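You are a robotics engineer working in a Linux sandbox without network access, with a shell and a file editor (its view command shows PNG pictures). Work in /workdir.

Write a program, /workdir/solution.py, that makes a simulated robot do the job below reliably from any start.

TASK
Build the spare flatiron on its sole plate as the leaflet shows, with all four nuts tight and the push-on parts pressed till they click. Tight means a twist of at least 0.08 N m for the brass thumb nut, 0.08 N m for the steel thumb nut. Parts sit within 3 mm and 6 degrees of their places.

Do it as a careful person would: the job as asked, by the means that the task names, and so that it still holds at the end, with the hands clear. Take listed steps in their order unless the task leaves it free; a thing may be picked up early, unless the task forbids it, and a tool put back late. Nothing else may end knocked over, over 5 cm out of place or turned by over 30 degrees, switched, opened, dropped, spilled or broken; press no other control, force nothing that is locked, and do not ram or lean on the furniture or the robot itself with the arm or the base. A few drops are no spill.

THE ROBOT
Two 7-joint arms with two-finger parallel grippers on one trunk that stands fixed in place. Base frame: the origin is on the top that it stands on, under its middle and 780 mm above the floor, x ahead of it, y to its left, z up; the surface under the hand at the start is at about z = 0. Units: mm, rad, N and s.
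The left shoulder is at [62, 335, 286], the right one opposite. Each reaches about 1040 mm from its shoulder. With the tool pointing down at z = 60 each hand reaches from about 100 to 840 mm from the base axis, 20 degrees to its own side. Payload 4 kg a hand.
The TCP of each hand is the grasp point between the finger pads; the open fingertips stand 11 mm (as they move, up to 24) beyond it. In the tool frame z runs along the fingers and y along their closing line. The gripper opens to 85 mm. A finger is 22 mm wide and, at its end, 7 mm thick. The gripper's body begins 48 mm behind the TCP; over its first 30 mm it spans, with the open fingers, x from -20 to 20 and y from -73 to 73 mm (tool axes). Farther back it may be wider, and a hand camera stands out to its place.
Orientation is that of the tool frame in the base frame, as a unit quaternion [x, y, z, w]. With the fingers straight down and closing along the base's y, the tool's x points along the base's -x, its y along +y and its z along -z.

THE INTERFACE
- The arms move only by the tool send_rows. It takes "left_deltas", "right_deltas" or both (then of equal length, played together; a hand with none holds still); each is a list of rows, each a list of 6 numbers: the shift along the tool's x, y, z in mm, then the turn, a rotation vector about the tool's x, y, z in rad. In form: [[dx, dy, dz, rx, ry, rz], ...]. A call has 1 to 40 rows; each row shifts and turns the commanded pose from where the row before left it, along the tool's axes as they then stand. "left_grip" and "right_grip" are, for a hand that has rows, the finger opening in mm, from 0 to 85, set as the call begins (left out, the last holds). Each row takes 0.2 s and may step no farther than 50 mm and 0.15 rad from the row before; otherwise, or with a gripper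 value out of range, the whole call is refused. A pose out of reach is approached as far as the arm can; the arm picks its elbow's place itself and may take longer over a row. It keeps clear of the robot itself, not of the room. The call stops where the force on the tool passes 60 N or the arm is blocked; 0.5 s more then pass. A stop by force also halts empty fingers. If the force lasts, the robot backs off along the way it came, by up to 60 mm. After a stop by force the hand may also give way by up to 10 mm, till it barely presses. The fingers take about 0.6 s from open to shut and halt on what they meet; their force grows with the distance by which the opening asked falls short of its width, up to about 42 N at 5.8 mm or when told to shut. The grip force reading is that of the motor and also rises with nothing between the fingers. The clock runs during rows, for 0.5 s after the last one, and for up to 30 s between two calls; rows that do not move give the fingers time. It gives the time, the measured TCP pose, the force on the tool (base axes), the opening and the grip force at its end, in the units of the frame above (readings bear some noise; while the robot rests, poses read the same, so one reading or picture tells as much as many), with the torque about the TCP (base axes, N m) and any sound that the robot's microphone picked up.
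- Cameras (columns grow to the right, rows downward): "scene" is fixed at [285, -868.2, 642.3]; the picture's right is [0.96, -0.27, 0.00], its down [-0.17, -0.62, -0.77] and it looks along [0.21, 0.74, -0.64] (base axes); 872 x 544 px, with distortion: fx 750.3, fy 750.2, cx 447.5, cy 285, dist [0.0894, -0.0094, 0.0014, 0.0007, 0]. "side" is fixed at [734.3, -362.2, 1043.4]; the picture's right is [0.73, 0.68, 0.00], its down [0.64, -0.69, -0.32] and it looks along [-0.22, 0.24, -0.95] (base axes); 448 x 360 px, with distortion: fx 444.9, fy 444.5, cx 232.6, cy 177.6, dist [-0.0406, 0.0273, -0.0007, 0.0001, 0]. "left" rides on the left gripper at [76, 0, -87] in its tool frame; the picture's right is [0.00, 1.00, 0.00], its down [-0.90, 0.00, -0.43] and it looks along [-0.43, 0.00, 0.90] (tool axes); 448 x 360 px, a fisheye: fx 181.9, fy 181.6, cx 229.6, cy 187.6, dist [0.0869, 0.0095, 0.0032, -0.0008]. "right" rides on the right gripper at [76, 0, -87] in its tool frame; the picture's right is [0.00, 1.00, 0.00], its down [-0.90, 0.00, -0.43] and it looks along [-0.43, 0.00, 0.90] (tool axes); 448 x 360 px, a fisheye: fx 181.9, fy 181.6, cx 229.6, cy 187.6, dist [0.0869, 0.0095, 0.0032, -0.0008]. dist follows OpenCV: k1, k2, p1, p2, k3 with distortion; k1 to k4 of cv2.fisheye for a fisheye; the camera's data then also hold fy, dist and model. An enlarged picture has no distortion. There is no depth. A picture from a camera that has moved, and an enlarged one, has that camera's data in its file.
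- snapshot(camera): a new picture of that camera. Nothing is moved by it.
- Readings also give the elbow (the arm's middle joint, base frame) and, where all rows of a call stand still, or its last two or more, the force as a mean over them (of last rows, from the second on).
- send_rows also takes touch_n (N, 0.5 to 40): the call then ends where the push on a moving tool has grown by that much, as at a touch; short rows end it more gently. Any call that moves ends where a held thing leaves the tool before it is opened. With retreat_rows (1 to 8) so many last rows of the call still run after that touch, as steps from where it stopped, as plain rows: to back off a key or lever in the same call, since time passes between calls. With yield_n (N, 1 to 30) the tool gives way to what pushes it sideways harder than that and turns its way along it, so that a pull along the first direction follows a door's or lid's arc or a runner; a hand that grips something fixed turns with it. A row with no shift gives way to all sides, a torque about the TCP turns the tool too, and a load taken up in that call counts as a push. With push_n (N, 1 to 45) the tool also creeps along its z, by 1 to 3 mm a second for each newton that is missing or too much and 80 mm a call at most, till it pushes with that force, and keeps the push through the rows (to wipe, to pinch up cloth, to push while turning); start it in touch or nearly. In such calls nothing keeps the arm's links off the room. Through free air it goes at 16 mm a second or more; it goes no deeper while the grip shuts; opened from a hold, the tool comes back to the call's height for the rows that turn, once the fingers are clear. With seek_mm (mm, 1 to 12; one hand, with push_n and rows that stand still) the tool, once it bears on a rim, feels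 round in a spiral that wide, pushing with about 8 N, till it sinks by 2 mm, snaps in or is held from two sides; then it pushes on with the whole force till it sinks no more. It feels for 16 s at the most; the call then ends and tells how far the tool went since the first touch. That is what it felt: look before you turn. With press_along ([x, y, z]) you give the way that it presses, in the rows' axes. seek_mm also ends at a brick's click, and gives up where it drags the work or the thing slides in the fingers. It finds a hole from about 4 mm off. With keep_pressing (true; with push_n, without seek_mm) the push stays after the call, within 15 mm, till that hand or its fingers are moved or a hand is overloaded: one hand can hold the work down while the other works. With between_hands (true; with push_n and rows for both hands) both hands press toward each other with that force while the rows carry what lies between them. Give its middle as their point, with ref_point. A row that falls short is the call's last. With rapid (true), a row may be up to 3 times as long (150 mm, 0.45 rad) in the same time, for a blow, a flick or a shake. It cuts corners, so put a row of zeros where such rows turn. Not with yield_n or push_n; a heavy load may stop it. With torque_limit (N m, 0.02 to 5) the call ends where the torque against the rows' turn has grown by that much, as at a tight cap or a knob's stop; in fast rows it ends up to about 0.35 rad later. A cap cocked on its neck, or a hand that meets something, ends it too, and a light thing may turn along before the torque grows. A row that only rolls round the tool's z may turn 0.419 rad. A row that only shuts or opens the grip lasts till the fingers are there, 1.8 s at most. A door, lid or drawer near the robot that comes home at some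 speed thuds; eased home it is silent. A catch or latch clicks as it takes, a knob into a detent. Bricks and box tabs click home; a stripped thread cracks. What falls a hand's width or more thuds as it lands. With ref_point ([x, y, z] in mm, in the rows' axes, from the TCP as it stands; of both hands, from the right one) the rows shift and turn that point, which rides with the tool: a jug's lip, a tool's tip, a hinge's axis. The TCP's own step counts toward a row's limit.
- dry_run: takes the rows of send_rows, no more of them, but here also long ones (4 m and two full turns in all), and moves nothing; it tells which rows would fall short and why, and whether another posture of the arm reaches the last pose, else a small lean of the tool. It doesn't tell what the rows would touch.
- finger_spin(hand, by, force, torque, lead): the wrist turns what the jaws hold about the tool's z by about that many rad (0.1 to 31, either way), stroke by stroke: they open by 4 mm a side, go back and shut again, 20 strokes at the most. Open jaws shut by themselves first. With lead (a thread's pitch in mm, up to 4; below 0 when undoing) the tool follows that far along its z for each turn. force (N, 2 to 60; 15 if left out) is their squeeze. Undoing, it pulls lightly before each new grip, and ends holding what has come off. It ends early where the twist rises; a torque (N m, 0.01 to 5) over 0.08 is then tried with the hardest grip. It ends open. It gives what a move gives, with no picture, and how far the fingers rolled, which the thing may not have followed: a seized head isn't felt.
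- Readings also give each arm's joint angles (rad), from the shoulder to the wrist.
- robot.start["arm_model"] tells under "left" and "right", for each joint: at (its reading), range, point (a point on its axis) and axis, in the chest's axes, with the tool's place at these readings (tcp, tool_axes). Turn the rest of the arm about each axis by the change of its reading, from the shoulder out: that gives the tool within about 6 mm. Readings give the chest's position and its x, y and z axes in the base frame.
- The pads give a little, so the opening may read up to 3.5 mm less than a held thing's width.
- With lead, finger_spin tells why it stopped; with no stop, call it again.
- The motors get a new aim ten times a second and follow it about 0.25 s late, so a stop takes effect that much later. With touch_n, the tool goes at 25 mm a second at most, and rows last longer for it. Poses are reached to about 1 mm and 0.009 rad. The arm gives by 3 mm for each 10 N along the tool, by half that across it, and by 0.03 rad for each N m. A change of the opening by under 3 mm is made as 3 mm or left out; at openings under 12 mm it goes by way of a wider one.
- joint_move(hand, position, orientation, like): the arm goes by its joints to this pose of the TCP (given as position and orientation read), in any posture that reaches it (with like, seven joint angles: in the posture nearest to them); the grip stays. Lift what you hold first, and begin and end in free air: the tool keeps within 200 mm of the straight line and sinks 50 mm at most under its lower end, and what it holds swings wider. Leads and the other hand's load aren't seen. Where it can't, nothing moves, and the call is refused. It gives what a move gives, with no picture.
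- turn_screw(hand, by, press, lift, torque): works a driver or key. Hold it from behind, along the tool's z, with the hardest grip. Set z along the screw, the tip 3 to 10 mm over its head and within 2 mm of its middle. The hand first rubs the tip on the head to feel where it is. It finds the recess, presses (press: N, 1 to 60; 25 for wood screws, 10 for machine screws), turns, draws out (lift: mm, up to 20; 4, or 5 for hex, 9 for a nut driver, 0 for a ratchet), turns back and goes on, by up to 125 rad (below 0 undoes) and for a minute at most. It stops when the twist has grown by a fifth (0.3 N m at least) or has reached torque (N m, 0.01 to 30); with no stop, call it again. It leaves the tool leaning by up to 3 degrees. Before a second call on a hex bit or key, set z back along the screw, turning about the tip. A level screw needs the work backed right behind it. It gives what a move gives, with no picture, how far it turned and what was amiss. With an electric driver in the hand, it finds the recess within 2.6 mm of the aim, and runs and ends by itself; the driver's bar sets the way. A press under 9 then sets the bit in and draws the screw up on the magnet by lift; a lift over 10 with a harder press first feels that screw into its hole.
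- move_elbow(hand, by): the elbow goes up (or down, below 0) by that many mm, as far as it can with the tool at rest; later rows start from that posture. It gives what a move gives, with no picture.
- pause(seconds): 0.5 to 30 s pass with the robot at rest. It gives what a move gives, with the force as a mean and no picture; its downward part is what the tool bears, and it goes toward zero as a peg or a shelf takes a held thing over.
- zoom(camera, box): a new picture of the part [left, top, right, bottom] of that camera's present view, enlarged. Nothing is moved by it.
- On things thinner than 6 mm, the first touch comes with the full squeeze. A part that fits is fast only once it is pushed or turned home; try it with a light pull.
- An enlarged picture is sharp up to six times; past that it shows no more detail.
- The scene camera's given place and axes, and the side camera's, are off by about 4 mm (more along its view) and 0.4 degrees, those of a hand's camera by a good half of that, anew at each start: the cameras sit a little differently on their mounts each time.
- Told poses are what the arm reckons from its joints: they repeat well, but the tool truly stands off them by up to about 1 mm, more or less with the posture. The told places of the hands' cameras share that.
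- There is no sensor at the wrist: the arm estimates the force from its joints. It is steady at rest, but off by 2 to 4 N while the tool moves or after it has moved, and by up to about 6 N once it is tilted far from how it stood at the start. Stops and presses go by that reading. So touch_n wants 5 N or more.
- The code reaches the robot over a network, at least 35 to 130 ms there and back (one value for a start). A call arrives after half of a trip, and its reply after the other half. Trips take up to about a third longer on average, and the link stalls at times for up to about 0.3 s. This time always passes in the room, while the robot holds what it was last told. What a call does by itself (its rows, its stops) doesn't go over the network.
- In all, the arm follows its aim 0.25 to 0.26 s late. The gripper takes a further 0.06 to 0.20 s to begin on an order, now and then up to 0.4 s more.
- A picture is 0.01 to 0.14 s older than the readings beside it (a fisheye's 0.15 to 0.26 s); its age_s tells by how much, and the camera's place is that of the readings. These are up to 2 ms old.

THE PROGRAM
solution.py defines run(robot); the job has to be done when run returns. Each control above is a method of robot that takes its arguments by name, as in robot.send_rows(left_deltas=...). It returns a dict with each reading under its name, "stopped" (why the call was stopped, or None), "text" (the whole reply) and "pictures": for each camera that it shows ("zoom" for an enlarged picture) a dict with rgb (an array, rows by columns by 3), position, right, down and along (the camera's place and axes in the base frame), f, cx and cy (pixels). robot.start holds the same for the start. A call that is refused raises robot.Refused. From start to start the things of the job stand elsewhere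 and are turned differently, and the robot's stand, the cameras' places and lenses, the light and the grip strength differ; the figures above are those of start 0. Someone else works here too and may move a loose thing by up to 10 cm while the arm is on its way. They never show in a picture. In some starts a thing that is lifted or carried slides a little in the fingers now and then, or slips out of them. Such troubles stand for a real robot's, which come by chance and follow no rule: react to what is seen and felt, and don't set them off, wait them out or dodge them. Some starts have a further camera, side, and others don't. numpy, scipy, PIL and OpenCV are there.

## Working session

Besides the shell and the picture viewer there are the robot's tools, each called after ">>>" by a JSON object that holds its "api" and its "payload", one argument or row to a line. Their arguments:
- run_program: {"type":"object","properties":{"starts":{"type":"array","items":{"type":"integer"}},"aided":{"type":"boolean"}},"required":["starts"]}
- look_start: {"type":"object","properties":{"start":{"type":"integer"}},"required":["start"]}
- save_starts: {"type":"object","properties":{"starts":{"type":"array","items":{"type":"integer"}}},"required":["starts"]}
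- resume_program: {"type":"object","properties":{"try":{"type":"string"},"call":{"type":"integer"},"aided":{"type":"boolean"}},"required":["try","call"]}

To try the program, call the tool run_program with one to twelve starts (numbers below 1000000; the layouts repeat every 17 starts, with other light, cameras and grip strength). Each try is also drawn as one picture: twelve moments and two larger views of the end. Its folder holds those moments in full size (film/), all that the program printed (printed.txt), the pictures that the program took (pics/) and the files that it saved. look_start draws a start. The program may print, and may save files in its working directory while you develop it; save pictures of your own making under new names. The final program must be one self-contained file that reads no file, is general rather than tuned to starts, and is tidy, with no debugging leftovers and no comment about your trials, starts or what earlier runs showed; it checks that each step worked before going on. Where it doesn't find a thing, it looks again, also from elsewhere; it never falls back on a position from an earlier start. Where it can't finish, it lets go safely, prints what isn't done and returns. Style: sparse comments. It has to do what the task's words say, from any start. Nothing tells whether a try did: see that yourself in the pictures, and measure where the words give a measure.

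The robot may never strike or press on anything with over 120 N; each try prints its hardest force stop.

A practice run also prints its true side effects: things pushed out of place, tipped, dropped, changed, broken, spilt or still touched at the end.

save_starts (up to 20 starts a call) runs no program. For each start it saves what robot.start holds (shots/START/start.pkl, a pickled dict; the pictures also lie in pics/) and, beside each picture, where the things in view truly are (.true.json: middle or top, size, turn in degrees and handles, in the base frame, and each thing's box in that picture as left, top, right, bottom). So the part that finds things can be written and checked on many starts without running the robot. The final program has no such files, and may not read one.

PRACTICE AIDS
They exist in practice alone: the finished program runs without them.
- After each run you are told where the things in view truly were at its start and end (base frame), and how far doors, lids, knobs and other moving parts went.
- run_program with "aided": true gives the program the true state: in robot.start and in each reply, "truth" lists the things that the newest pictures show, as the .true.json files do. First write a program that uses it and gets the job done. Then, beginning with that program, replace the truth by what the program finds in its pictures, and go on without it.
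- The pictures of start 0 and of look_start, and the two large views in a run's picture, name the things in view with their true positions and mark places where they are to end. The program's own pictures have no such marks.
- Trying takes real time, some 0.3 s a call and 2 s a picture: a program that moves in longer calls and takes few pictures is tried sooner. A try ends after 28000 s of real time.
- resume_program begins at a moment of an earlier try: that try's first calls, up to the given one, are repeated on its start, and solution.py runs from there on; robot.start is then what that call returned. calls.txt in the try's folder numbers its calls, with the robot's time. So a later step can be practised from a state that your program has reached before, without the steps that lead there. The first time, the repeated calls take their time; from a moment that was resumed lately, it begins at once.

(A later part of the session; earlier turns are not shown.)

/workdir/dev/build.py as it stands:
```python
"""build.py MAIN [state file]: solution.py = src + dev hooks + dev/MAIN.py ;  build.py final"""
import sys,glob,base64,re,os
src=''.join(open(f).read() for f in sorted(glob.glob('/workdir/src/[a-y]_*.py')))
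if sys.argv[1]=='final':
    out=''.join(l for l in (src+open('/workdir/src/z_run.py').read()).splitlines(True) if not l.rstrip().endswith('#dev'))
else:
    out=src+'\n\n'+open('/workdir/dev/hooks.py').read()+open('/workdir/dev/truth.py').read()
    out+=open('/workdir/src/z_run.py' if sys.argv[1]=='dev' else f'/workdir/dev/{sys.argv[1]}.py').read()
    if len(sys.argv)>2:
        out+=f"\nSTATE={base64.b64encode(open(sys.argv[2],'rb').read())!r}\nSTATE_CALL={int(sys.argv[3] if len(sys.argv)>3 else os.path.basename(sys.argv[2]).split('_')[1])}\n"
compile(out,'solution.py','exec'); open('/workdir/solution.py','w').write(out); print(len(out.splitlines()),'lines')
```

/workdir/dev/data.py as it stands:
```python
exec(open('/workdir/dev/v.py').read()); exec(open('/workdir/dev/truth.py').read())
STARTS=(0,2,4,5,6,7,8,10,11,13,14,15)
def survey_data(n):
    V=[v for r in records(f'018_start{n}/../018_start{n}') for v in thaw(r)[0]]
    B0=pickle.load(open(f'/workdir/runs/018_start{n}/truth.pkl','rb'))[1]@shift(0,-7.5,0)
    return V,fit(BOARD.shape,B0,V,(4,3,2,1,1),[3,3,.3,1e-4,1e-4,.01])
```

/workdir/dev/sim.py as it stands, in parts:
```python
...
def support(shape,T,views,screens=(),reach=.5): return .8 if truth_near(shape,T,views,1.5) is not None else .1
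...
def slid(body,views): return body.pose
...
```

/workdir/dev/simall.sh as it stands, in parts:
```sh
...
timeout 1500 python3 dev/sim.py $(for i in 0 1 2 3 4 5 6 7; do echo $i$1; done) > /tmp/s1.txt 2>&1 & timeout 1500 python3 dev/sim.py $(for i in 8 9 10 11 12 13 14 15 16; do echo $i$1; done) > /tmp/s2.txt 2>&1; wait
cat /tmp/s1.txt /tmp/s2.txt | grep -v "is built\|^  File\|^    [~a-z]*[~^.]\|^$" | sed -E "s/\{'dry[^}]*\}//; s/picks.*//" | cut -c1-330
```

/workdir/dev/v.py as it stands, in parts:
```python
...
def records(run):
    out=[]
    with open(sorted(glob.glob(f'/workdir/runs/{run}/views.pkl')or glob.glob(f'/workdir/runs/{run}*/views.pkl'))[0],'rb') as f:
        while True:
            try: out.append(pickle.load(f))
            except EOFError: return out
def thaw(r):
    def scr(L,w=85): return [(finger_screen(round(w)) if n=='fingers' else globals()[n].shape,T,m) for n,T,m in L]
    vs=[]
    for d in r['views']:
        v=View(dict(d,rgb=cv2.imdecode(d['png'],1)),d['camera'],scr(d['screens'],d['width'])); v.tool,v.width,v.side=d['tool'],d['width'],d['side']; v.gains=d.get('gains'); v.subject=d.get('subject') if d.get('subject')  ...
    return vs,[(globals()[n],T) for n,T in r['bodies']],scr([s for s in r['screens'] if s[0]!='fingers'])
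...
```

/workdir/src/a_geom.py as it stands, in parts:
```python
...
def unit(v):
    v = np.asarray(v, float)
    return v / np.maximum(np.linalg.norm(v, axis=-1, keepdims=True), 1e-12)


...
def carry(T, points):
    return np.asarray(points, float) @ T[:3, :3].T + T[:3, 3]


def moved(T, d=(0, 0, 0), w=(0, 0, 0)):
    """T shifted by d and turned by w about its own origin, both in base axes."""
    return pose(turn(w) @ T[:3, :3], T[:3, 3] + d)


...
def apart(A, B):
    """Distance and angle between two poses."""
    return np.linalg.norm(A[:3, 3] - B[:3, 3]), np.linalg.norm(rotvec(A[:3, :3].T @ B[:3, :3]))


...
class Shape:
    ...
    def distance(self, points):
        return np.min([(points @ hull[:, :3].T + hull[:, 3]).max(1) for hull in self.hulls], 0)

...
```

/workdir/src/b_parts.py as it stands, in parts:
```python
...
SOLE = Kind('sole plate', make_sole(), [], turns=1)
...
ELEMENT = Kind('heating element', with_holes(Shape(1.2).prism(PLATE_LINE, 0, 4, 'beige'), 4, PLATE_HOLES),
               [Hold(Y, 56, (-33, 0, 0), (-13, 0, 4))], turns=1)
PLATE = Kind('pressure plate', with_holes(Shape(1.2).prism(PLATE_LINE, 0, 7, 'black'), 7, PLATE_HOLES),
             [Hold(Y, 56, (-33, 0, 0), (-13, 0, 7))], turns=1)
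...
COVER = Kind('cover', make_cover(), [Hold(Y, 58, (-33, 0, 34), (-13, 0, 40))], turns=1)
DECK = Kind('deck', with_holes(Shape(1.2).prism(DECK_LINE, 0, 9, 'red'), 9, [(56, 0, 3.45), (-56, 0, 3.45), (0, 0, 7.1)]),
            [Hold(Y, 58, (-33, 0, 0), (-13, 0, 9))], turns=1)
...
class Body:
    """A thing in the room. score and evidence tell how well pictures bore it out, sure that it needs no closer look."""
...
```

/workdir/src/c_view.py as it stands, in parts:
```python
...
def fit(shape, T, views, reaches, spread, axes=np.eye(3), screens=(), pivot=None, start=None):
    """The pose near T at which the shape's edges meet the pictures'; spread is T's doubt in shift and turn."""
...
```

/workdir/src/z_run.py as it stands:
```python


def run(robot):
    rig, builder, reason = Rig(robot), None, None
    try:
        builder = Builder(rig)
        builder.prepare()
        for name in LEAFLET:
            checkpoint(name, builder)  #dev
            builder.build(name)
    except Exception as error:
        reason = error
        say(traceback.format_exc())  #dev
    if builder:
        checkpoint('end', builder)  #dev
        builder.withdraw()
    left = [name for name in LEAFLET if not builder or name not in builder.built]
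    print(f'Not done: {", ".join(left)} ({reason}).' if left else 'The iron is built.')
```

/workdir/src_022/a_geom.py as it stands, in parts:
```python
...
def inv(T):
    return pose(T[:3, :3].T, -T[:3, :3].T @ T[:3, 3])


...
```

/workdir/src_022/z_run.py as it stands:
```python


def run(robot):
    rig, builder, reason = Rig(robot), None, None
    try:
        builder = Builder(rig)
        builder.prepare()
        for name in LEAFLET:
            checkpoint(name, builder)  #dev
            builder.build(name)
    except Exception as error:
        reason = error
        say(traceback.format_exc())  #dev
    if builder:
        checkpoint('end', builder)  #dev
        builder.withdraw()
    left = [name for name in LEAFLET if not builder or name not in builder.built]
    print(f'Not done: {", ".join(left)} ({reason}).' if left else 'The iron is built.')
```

```bash
cd /workdir && cat dev/lib.py dev/t_review.py dev/v.py; ls runs/ | grep 022; cat src/c_view.py | sed -n 1,181p
```

```text
import sys,pickle,glob,time,json
import numpy as np
def say(*a): print(*[np.round(x,2) if isinstance(x,(np.ndarray,float,np.floating)) else x for x in a])
def trace(*a): pass
def show(*a,**k): pass
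for f in sorted(glob.glob('/workdir/src/[a-z]_*.py')): exec(compile(open(f).read(),f,'exec'))
sys.path.insert(0,'/workdir/dev')
from sheet import sheet
np.set_printoptions(suppress=True,linewidth=200,precision=2)
class Fake:
    Refused=KeyError
    def __init__(s,n): s.start=pickle.load(open(f'/workdir/shots/{n}/start.pkl','rb'))
def report(*a): pass
"""t_review.py RUN_startN [records]: repeats the search of logged close and wide looks"""
exec(open('/workdir/dev/data.py').read())
ALL=list(dict.fromkeys(s.kind for s in LEAFLET.values()))
R=records(sys.argv[1]); B=[T for k,T,m in R[0]['screens'] if k=='JIG'][0]; g=balance(thaw(R[0])[0],B); out=[]
for i in eval(sys.argv[2]) if len(sys.argv)>2 else range(len(R)):
    r=R[i]
    if r['tag'] not in('review','close') or len(r['views'])!=2: continue
    V,old,_=thaw(r)
    A=np.array([np.eye(3)-np.outer(v.camera[:3,2],v.camera[:3,2]) for v in V]); rays=[unit(v.camera[:3,:3]@[(224-v.cx)/v.f,(224-v.cy)/v.fy,1]) for v in V]
    A=np.array([np.eye(3)-np.outer(d,d) for d in rays]); point=np.linalg.solve(A.sum(0),sum(a@v.eye for a,v in zip(A,V)))
    for v in V: v.gains=g; v.subject=point
    close=V[0].grain(point)<.35
    if not close and len(sys.argv)<3: continue
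    W=World([],[T for k,T,m in r['screens'] if k=='JIG'][0]); W.bodies=[Body(globals()[k],T) for k,T,m in r['screens'] if k not in('fingers','BOARD')]
    m=carry(inv(W.board.pose),point)[:2]; h=45 if close else 135; t=time.time(); search.options=[]
    F,L=search(V,W,ALL,(m-h,m+h),[Body(globals()[k],T) for k,T in r.get('hints',[])],[point]*bool(close))
    nm=lambda k:k.name.split()[-1 if 'nut' not in k.name else 0][:5]
    f=lambda b:f"{nm(b.kind)} {b.score*100:.0f}/{b.evidence*100:.0f} t{np.degrees(b.tilt):.0f} d{np.linalg.norm(b.middle-point):.0f}"
    print(i,f'{time.time()-t:.0f}s','old',*[f"{nm(k)} t{np.degrees(angle(T[:3,2],Z)):.0f}" for k,T in old],'=>',', '.join(map(f,F)),'| L',', '.join(map(f,sorted(L,key=lambda b:-b.evidence)[:1])),flush=True)
"""v.py RUN cols scale "records" [n]: draws logged views with the fitted outlines -> pics/s.png (n: no outlines)"""
exec(open('/workdir/dev/lib.py').read())
def records(run):
    out=[]
    with open(sorted(glob.glob(f'/workdir/runs/{run}/views.pkl')or glob.glob(f'/workdir/runs/{run}*/views.pkl'))[0],'rb') as f:
        while True:
            try: out.append(pickle.load(f))
            except EOFError: return out
def thaw(r):
    def scr(L,w=85): return [(finger_screen(round(w)) if n=='fingers' else globals()[n].shape,T,m) for n,T,m in L]
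    vs=[]
    for d in r['views']:
        v=View(dict(d,rgb=cv2.imdecode(d['png'],1)),d['camera'],scr(d['screens'],d['width'])); v.tool,v.width,v.side=d['tool'],d['width'],d['side']; v.gains=d.get('gains'); v.subject=d.get('subject') if d.get('subject') is not None else v.eye-v.camera[:3,2]*v.eye[2]/v.camera[2,2]; vs.append(v)
    return vs,[(globals()[n],T) for n,T in r['bodies']],scr([s for s in r['screens'] if s[0]!='fingers'])
def draw(v,bodies,screens=(),label='',most=260,colour=(0,255,0)):
    im=v.rgb[...,::-1].copy()
    for k,T in bodies:
        for u in v.project(visible_edges(k.shape,T,v,[s for s in screens if s[0] is not k.shape or not np.allclose(s[1],T,atol=3)],most)[0]): cv2.circle(im,tuple(np.round(u*16).astype(int)),12,colour,-1,cv2.LINE_AA,4)
    cv2.putText(im,label,(3,16),0,0.55,(255,255,0),1); return im
if __name__=='__main__' and sys.argv[0].endswith('/v.py'):
    R=records(sys.argv[1]); ims=[]
    sel=sys.argv[4]
    for i in (eval(sel) if sel[0] in '[r' and sel[1] not in 'ie' else [i for i,r in enumerate(R) if sel in r['tag']]):
        vs,b,s=thaw(R[i]); ims+=[draw(v,b if len(sys.argv)<6 else [],s,f"{i} {R[i]['tag']}") for v in vs]
    sheet(ims,'/workdir/pics/s.png',int(sys.argv[2]),float(sys.argv[3])); print(len(ims))
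022_start1
022_start10
022_start12
022_start14
022_start16
022_start2
022_start3
022_start5
022_start6
022_start7
022_start8
022_start9


OPPONENT = np.array([[0.33, 0.34, 0.33], [1.0, -1.0, 0.0], [0.45, 0.45, -0.9]], np.float32)
FAINT, PACKING = 0.02, 8000


class View:
    """A picture with its camera's pose and the bodies that may hide things in it."""

    def __init__(self, picture, camera, screens=()):
        self.rgb = picture['rgb']
        self.f, self.cx, self.cy = picture['f'], picture['cx'], picture['cy']
        self.fy, self.dist = picture.get('fy', self.f), picture.get('dist')
        self.fisheye = picture.get('model') == 'fisheye'
        self.camera, self.screens = camera, list(screens)

    @property
    def eye(self):
        return self.camera[:3, 3]

    def project(self, points):
        q = (np.asarray(points, float) - self.eye) @ self.camera[:3, :3]
        if self.fisheye:
            r = np.maximum(np.hypot(q[..., 0], q[..., 1]), 1e-9)
            a = np.arctan2(r, q[..., 2])
            k = a * np.polyval(np.r_[self.dist[::-1], 1], a * a) / r
        else:
            k = 1 / np.maximum(q[..., 2], 1e-3)
            if self.dist is not None:
                r2 = np.minimum((q[..., 0] ** 2 + q[..., 1] ** 2) * k * k, 2)
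                k = k * (1 + self.dist[0] * r2 + self.dist[1] * r2 * r2)
        return np.stack([self.cx + self.f * k * q[..., 0], self.cy + self.fy * k * q[..., 1]], -1)

    def inside(self, uv, border=3):
        h, w = self.rgb.shape[:2]
        return ((uv[..., 0] > border) & (uv[..., 0] < w - 1 - border)
                & (uv[..., 1] > border) & (uv[..., 1] < h - 1 - border))

    def shows(self, points, screens=()):
        seen = self.inside(self.project(points))
        for shape, T, margin in self.screens + list(screens):
            back = inv(T)
            local, eye = carry(back, points[seen]), carry(back, self.eye)
            low, high = shape.bounds
            rays = local - eye
            t = np.clip(rays @ ((low + high) / 2 - eye) / np.sum(rays * rays, 1), 0, 1)
            near = np.linalg.norm(eye + t[:, None] * rays - (low + high) / 2, axis=1) < np.linalg.norm(high - low) / 2 + 2
            if near.any():
                seen[np.flatnonzero(seen)[near]] = ~shape.blocks(local[near], eye, margin)
        return seen

    def mask(self, screens, level):
        """Where in the picture this level is hidden by what stands higher."""
        mask = np.zeros(self.rgb.shape[:2] + (1,), np.uint8)
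        for shape, T, _ in self.screens + screens:
            for piece in shape.pieces(T):
                if piece[:, 2].max() > level + 2:
                    outline = np.clip(self.project(np.maximum(piece, [-np.inf, -np.inf, level])), -2e4, 2e4)
                    cv2.fillConvexPoly(mask, cv2.convexHull(outline.round().astype(np.int32)), 1)
        return mask

    def grain(self, point):
        """Millimetres per pixel at the point."""
        ray = point - self.eye
        slant = 1 if self.fisheye else max(unit(ray) @ self.camera[:3, 2], 0.3) ** 1.5
        return np.linalg.norm(ray) * slant / self.f

    @staticmethod
    def pick(image, uv):
        flat = np.clip(uv.reshape(-1, 2), -9, 9000).astype(np.float32)
        n = len(flat)
        flat = np.resize(flat, (n // 512 + 1, 512, 2))
        out = cv2.remap(image, flat, None, cv2.INTER_LINEAR, borderMode=cv2.BORDER_REPLICATE)
        return out.reshape(-1, image.shape[2])[:n].reshape(uv.shape[:-1] + (-1,))

    @lru_cache(40)
    def packed_gradients(self, blur):
        tone = cv2.GaussianBlur(self.rgb.astype(np.float32), (0, 0), blur)
        tone = cv2.transform(np.log(tone + 40), OPPONENT)
        gx, gy = (cv2.Sobel(tone, -1, a, b, scale=(blur + 0.5) / 8) for a, b in ((1, 0), (0, 1)))
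        xx, yy, xy = (cv2.transform(g, np.ones((1, 3))) for g in (gx * gx, gy * gy, gx * gy))
        scale = PACKING / np.sqrt(xx + yy + 1e-12)
        return cv2.merge([(t * scale).astype(np.int16) for t in (xx - yy, 2 * xy, xx + yy)])

    def gradients(self, blur, uv):
        """Colour gradients at these pixels as (xx - yy, 2 xy, xx + yy), per blur length."""
        blur = float(2 ** (np.round(2 * np.log2(np.clip(blur, 1, 8))) / 2))
        roots = self.pick(self.packed_gradients(blur), uv) / np.float32(PACKING)
        return roots * roots[..., 2:]

    @cached_property
    def soft(self):
        return cv2.GaussianBlur(self.rgb, (0, 0), max(0.8, 0.35 / self.grain(self.subject)))

    def tints(self, points):
        return tint(self.pick(self.soft, self.project(points)) * self.gains)

    def across(self, points, tangents):
        """Directions across edges: in space, and as doubled angles in the picture."""
        normals = unit(np.cross(tangents, points - self.eye))
        t = unit(self.project(points + 0.1 * tangents) - self.project(points))
        return normals, np.c_[t[:, 1] ** 2 - t[:, 0] ** 2, -2 * t[:, 0] * t[:, 1]]

    def agreement(self, points, tangents, uv, blur):
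        """How well the picture's edges at these pixels run like the given ones; blur is in mm."""
        t = self.gradients(blur / self.grain(points.mean(0)), uv)
        return np.maximum(np.sum(t[..., :2] * self.across(points, tangents)[1], -1), 0) / (t[..., 2] + 0.04 ** 2)

    def feel(self, points, tangents, reach):
        """For each edge point: its normal, the way to the best edge along it, and its strength."""
        normals, double = self.across(points, tangents)
        grain = self.grain(points.mean(0))
        blur = max(1.0, reach / grain / 9)
        step = blur * grain * 0.7
        k = int(np.ceil(reach / step)) + 1
        s = np.arange(-k, k + 1) * step
        t = self.gradients(blur, self.project(points[:, None] + s[:, None] * normals[:, None]))
        aligned = np.sum(t[..., :2] * double[:, None], -1)
        g = np.sqrt(np.maximum(aligned + t[..., 2], 0))
        strength = (np.maximum(aligned, 0) / (t[..., 2] + FAINT ** 2))[:, 1:-1]
        strength = strength * ((g[:, 1:-1] >= g[:, :-2]) & (g[:, 1:-1] > g[:, 2:]))
        merit = strength * np.exp(-(s[1:-1] / reach) ** 2) * (g[:, 1:-1] + 1e-6) ** 0.25
        i, j = np.arange(len(points)), merit.argmax(1)
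        a, b, c = g[i, j], g[i, j + 1], g[i, j + 2]
        fine = np.clip((a - c) / np.minimum(a - 2 * b + c, -1e-9) / 2, -0.5, 0.5)
        return normals, s[j + 1] + fine * step, strength[i, j]


def told_camera(picture):
    return pose(np.array([picture[k] for k in ('right', 'down', 'along')]).T, picture['position'])


def tint(rgb):
    """Lightness and two measures of hue."""
    return np.log(np.asarray(rgb, np.float32) + 0.08) @ OPPONENT.T


def visible_edges(shape, T, view, screens=(), most=400):
    k = shape.contour(carry(inv(T), view.eye))
    k = thinned(k[view.shows(carry(T, shape.edges[k, :3]), screens)], most)
    e = shape.edges[k]
    return carry(T, e[:, :3]), e[:, 3:6] @ T[:3, :3].T, k


def edge_gaps(shape, T, views, reach, screens):
    """Visible edge points, their normals, the gaps to the pictures' edges, and weights."""
    rows = [np.zeros((0, 9))]
    for view in views:
        points, tangents, k = visible_edges(shape, T, view, screens)
        if len(points) > 3:
            grain = view.grain(points.mean(0))
            span = max(reach, 2.5 * grain)
            normals, gaps, strength = view.feel(points, tangents, span)
            weight = strength * np.maximum(0, 1 - (gaps / span / 1.2) ** 2) ** 2
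            rows.append(np.c_[points, normals, gaps, weight, shape.edges[k, 13] / (0.15 ** 2 + grain ** 2) / 4])
    rows = np.vstack(rows)
    return rows[:, :3], rows[:, 3:6], rows[:, 6], rows[:, 7], rows[:, 8]


def fit(shape, T, views, reaches, spread, axes=np.eye(3), screens=(), pivot=None, start=None):
    """The pose near T at which the shape's edges meet the pictures'; spread is T's doubt in shift and turn."""
    pivot = np.mean(shape.bounds, 0) if pivot is None else pivot
    prior, now = 1 / np.square(spread), T if start is None else start
    for reach in reaches:
        points, normals, gaps, weight, worth = edge_gaps(shape, now, views, reach, screens)
        centre = carry(now, pivot)
        J = np.c_[normals @ axes, np.cross(points - centre, normals) @ axes]
        gone = np.r_[(centre - carry(T, pivot)) @ axes, rotvec(now[:3, :3] @ T[:3, :3].T) @ axes]
        d = np.zeros(6)
        for _ in range(4):
            w = weight * worth / (1 + ((gaps - J @ d) / (reach / 3)) ** 2) / max(1, reach)
            d = np.linalg.solve(J.T @ (J * w[:, None]) + np.diag(prior), J.T @ (w * gaps) - prior * gone)
        R = turn(axes @ d[3:]) @ now[:3, :3]
        now = pose(R, centre + axes @ d[:3] - R @ pivot)
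    return now


def support(shape, T, views, screens=(), reach=0.5):
    """The share of the shape's visible edges that the pictures bear out."""
    _, _, _, weight, worth = edge_gaps(shape, T, views, reach, screens)
    return float(weight @ worth / worth.sum()) if len(weight) > 10 else 0.0
```

```bash
cd /workdir && export OMP_NUM_THREADS=1 OPENBLAS_NUM_THREADS=1; cat > dev/t_realign.py <<'E'
exec(open('/workdir/dev/data.py').read())
rng=np.random.default_rng(0)
for run in sys.argv[1:]:
  R=records(run); n=0
  for i,r in enumerate(R):
    if r['tag']!='review' or len(r['views'])!=2: continue
    V,_,_=thaw(r); S=[(globals()[k],T) for k,T,m in r['screens'] if k not in('fingers','BOARD','JIG')]
    sole=[T for k,T in S if k is SOLE][0]
    iron=[Body(k,T) for k,T in S if SOLE.shape.distance(carry(inv(sole)@T,[k.middle])*[1,1,0])[0]<1]
    top=[b for b in iron if b.kind in(SOLE,ELEMENT,PLATE,COVER,DECK)][-1]
    if np.linalg.norm(V[0].subject-top.middle)>70 or n>2: continue
    n+=1; true=top.pose; out=[]
    for d in (0,40):
        t0=time.time(); C=moved(true,[*d*unit(rng.normal(size=2)),0],[0,0,d/150])@inv(true); P=C@true; fits=[]
        for k,T in enumerate((P,slid(Body(top.kind,P),V))):
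            scr=[(b.shape,T@inv(true)@b.pose,.3) for b in iron if b is not top]
            T=fit(top.shape,T,V,(4,3,2,1.5,1,1),[3,3,.3,1e-4,1e-4,.03],screens=scr); fits.append((support(top.shape,T,V,scr)-.1*k,T))
        out.append(' '.join(f'{s:.2f}@{apart(T,true)[0]:.1f}/{np.degrees(apart(T,true)[1]):.1f}' for s,T in fits))
    print(run,i,top.kind.name,len(iron),'|',' | '.join(out),f'{time.time()-t0:.0f}s',flush=True)
E
python3 dev/t_realign.py 022_start1 022_start5 022_start6 022_start7 022_start10 022_start14 020_start2 020_start5 020_start10 020_start14
```

```text
022_start1 59 pressure plate 9 | 0.90@1.0/0.0 0.80@1.0/0.0 | 0.11@38.9/16.3 0.80@1.0/0.0 3s
022_start1 71 pressure plate 9 | 0.88@1.1/0.0 0.78@1.1/0.0 | 0.23@39.8/14.1 0.78@1.1/0.0 3s
022_start1 123 cover 11 | 0.65@1.4/0.3 0.57@0.3/0.8 | 0.11@39.4/15.7 0.59@2.0/0.1 4s
022_start5 16 pressure plate 3 | 0.78@0.8/0.0 0.68@0.8/0.0 | 0.10@38.5/16.2 0.76@0.9/0.1 2s
022_start5 71 pressure plate 3 | 0.31@2.9/1.9 0.46@7.8/4.6 | 0.08@39.5/14.7 0.37@5.3/3.3 2s
022_start5 175 pressure plate 3 | 0.29@2.9/0.3 0.37@7.3/3.3 | 0.11@40.1/15.6 0.37@7.3/3.3 2s
022_start6 50 pressure plate 3 | 0.09@0.6/0.2 0.22@95.9/8.5 | 0.08@40.7/14.8 0.18@74.7/1.0 3s
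022_start6 64 pressure plate 3 | 0.08@0.6/0.3 0.08@102.2/3.8 | 0.09@41.3/15.4 0.09@88.8/10.5 2s
022_start10 13 pressure plate 3 | 0.81@0.4/0.0 0.71@0.4/0.0 | 0.23@42.3/13.3 0.73@0.4/0.2 3s
022_start10 15 pressure plate 3 | 0.78@0.9/0.1 0.68@0.9/0.1 | 0.24@43.2/12.7 0.67@0.9/0.1 3s
022_start10 78 pressure plate 3 | 0.80@1.0/0.2 0.70@1.0/0.2 | 0.15@41.1/14.9 0.71@1.0/0.1 1s
020_start2 109 cover 11 | 0.83@1.3/0.1 0.75@5.4/0.1 | 0.14@39.9/15.7 0.46@14.9/2.3 2s
020_start2 120 cover 12 | 0.62@1.4/0.1 0.52@1.4/0.1 | 0.08@41.7/17.6 0.70@16.3/2.7 2s
020_start2 121 cover 12 | 0.65@1.8/0.2 0.77@2.4/1.1 | 0.13@37.7/18.2 0.62@13.9/3.4 2s
020_start14 34 pressure plate 4 | 0.82@2.1/0.7 0.69@2.0/0.9 | 0.10@40.3/14.5 0.73@2.0/0.7 2s
```

```bash
cd /workdir; sleep 420; cat /tmp/s1.txt /tmp/s2.txt | grep -v "is built\|^  File\|^    [~a-z]*[~^.]\|^$\|FAULT\|left the fingers" | sed -E "s/\{'dry[^}]*\}//" | cut -c1-230
```

```text
0:1:1 on 18 sim 1932s cpu 57s mem 154  hits 0 picks {'left brass nut': 2, 'spindle': 2, 'block': 3, 'handle': 2, 'sleeve': 2, 'cap': 2} turns [9.5, 9.0, 8.3, 8.3]
1:1:1 on 18 sim 2079s cpu 59s mem 154  hits 0 picks {'element': 2, 'thermostat': 2, 'cover': 2, 'knob': 3, 'handle': 3} turns [8.5, 9.0, 8.3, 8.7]
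  [2 cover 1036s] TROUBLE cover the part is not where it was
2:1:1 on 18 sim 1885s cpu 71s mem 192  hits 0 picks {'right brass nut': 5, 'rear steel nut': 2, 'handle': 2} turns [8.8, 9.0, 8.9, 8.9]
3:1:1 on 18 sim 1795s cpu 53s mem 192  hits 0 picks {'element': 2, 'cover': 2, 'front steel nut': 2, 'handle': 3} turns [8.3, 8.8, 8.6, 8.6]
4:1:1 on 18 sim 1921s cpu 51s mem 192  hits 0 picks {'element': 2, 'plate': 2, 'front steel nut': 2, 'handle': 2} turns [8.6, 8.5, 9.0, 9.8]
  [5 cap 2101s] TROUBLE cap the part is not where it was
5:1:1 on 18 sim 2217s cpu 69s mem 192  hits 0 picks {'element': 2, 'left brass nut': 2, 'spacer': 2, 'block': 2, 'handle': 6, 'sleeve': 2} turns [8.6, 8.3, 8.6, 9.1]
  [6 front steel nut 1206s] TROUBLE front steel nut the part is not where it was
  [6 cap 1971s] TROUBLE cap the part is not where it was
6:1:1 on 18 sim 2074s cpu 68s mem 192  hits 0 picks {'element': 2, 'right brass nut': 2, 'thermostat': 2, 'spindle': 2, 'fuse': 3, 'front steel nut': 2, 'handle': 3} turns [8.9, 8.3, 9.1, 8.9]
7:1:1 on 18 sim 1929s cpu 62s mem 192  hits 0 picks {'element': 2, 'block': 2, 'fuse': 2, 'deck': 2, 'rear steel nut': 2, 'handle': 2, 'bulb': 3, 'sleeve': 3} turns [8.9, 9.1, 8.6, 8.8]
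8:1:1 on 18 sim 1890s cpu 69s mem 255  hits 0 picks {'right brass nut': 4, 'thermostat': 2, 'handle': 2, 'sleeve': 2} turns [8.3, 8.8, 8.3, 8.8]
  [9 element 104s] Traceback (most recent call last):
    return self.go(arm, goal, **options)
           ~~~~~~~^^^^^^^^^^^^^^^^^^^^^^
    reply = arm.move(*poses, **options)
    reply = self.rig.call('send_rows', **{f'{self.side}_deltas': piece}, **options)
    reply = getattr(self.robot, name)(**args)
    R=rests(h[0].kind); s.scatter(h[0],h[0].middle,60+h[0].kind.radius,R[s.rng.integers(len(R))])
                        ~~~~~~~~~^^^^^^^^^^^^^^^^^^^^^^^^^^^^^^^^^^^^^^^^^^^^^^^^^^^^^^^^^^^^^^^^
    raise RuntimeError('no place')
RuntimeError: no place
  [9 end 111s] HIT left hand w0 vs board -22.5 at [ 227. -169.    2.] tool [ 0.  0. -1.] ['run', 'withdraw']
  [9 end 114s] HIT left hand w16 vs board -22.7 at [ 227. -169.    2.] tool [ 0.  0. -1.] ['leap', 'glide', 'go']
Not done: element, plate, left brass nut, right brass nut, spacer, thermostat, spindle, block, fuse, cover, deck, front steel nut, rear steel nut, knob, handle, bulb, sleeve, cap (no place).
9:1:1 on 0 sim 120s cpu 3s mem 255  hits 3 picks {} turns []
  [10 plate 190s] TROUBLE plate the part is not where it was
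10:1:1 on 18 sim 1733s cpu 49s mem 255  hits 0 picks {'element': 2, 'handle': 2, 'sleeve': 2} turns [8.9, 8.6, 8.3, 8.6]
  [11 sleeve 2039s] TROUBLE sleeve the part is not where it was
11:1:1 on 18 sim 2206s cpu 68s mem 255  hits 0 picks {'element': 2, 'thermostat': 6, 'knob': 2, 'handle': 3, 'sleeve': 2} turns [9.7, 9.0, 8.5, 8.5]
12:1:1 on 18 sim 1664s cpu 45s mem 255  hits 0 picks {'handle': 2} turns [8.5, 9.3, 9.3, 8.7]
13:1:1 on 18 sim 2408s cpu 87s mem 255  hits 0 picks {'element': 2, 'plate': 2, 'rear steel nut': 3, 'handle': 3, 'bulb': 2, 'sleeve': 5} turns [8.4, 8.6, 8.7, 8.7]
14:1:1 on 18 sim 1912s cpu 53s mem 255  hits 0 picks {'element': 2, 'left brass nut': 2, 'right brass nut': 2, 'thermostat': 2, 'rear steel nut': 2, 'handle': 2, 'sleeve': 2} turns [9.0, 8.6, 8.7, 8.3]
drag [0.   0.   1.12] [ -7.76 -28.98   0.42] [0. 0. 0.]
drag [0.   0.   0.67] [ 21.21 -21.21  -0.03] [0. 0. 0.]
  [15 front steel nut 1375s] TROUBLE front steel nut the part is not where it was
15:1:1 on 18 sim 2165s cpu 59s mem 255  hits 0 picks {'element': 2, 'thermostat': 2, 'spindle': 2, 'deck': 2, 'front steel nut': 2, 'handle': 2, 'bulb': 2} turns [9.0, 8.5, 9.7, 9.1]
16:1:1 on 18 sim 2039s cpu 62s mem 255  hits 0 picks {'element': 2, 'right brass nut': 2, 'block': 2, 'fuse': 2, 'rear steel nut': 2, 'handle': 2} turns [9.6, 9.0, 8.6, 8.8]
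```

```bash
cd /workdir && python3 dev/build.py x5 && rm -rf src_023 && cp -r src src_023; df -h /workdir | tail -1; ps aux | grep -c "dev/sim"
```

```text
2464 lines
/dev/vda        252G  7.2G   74G   9% /
1
```

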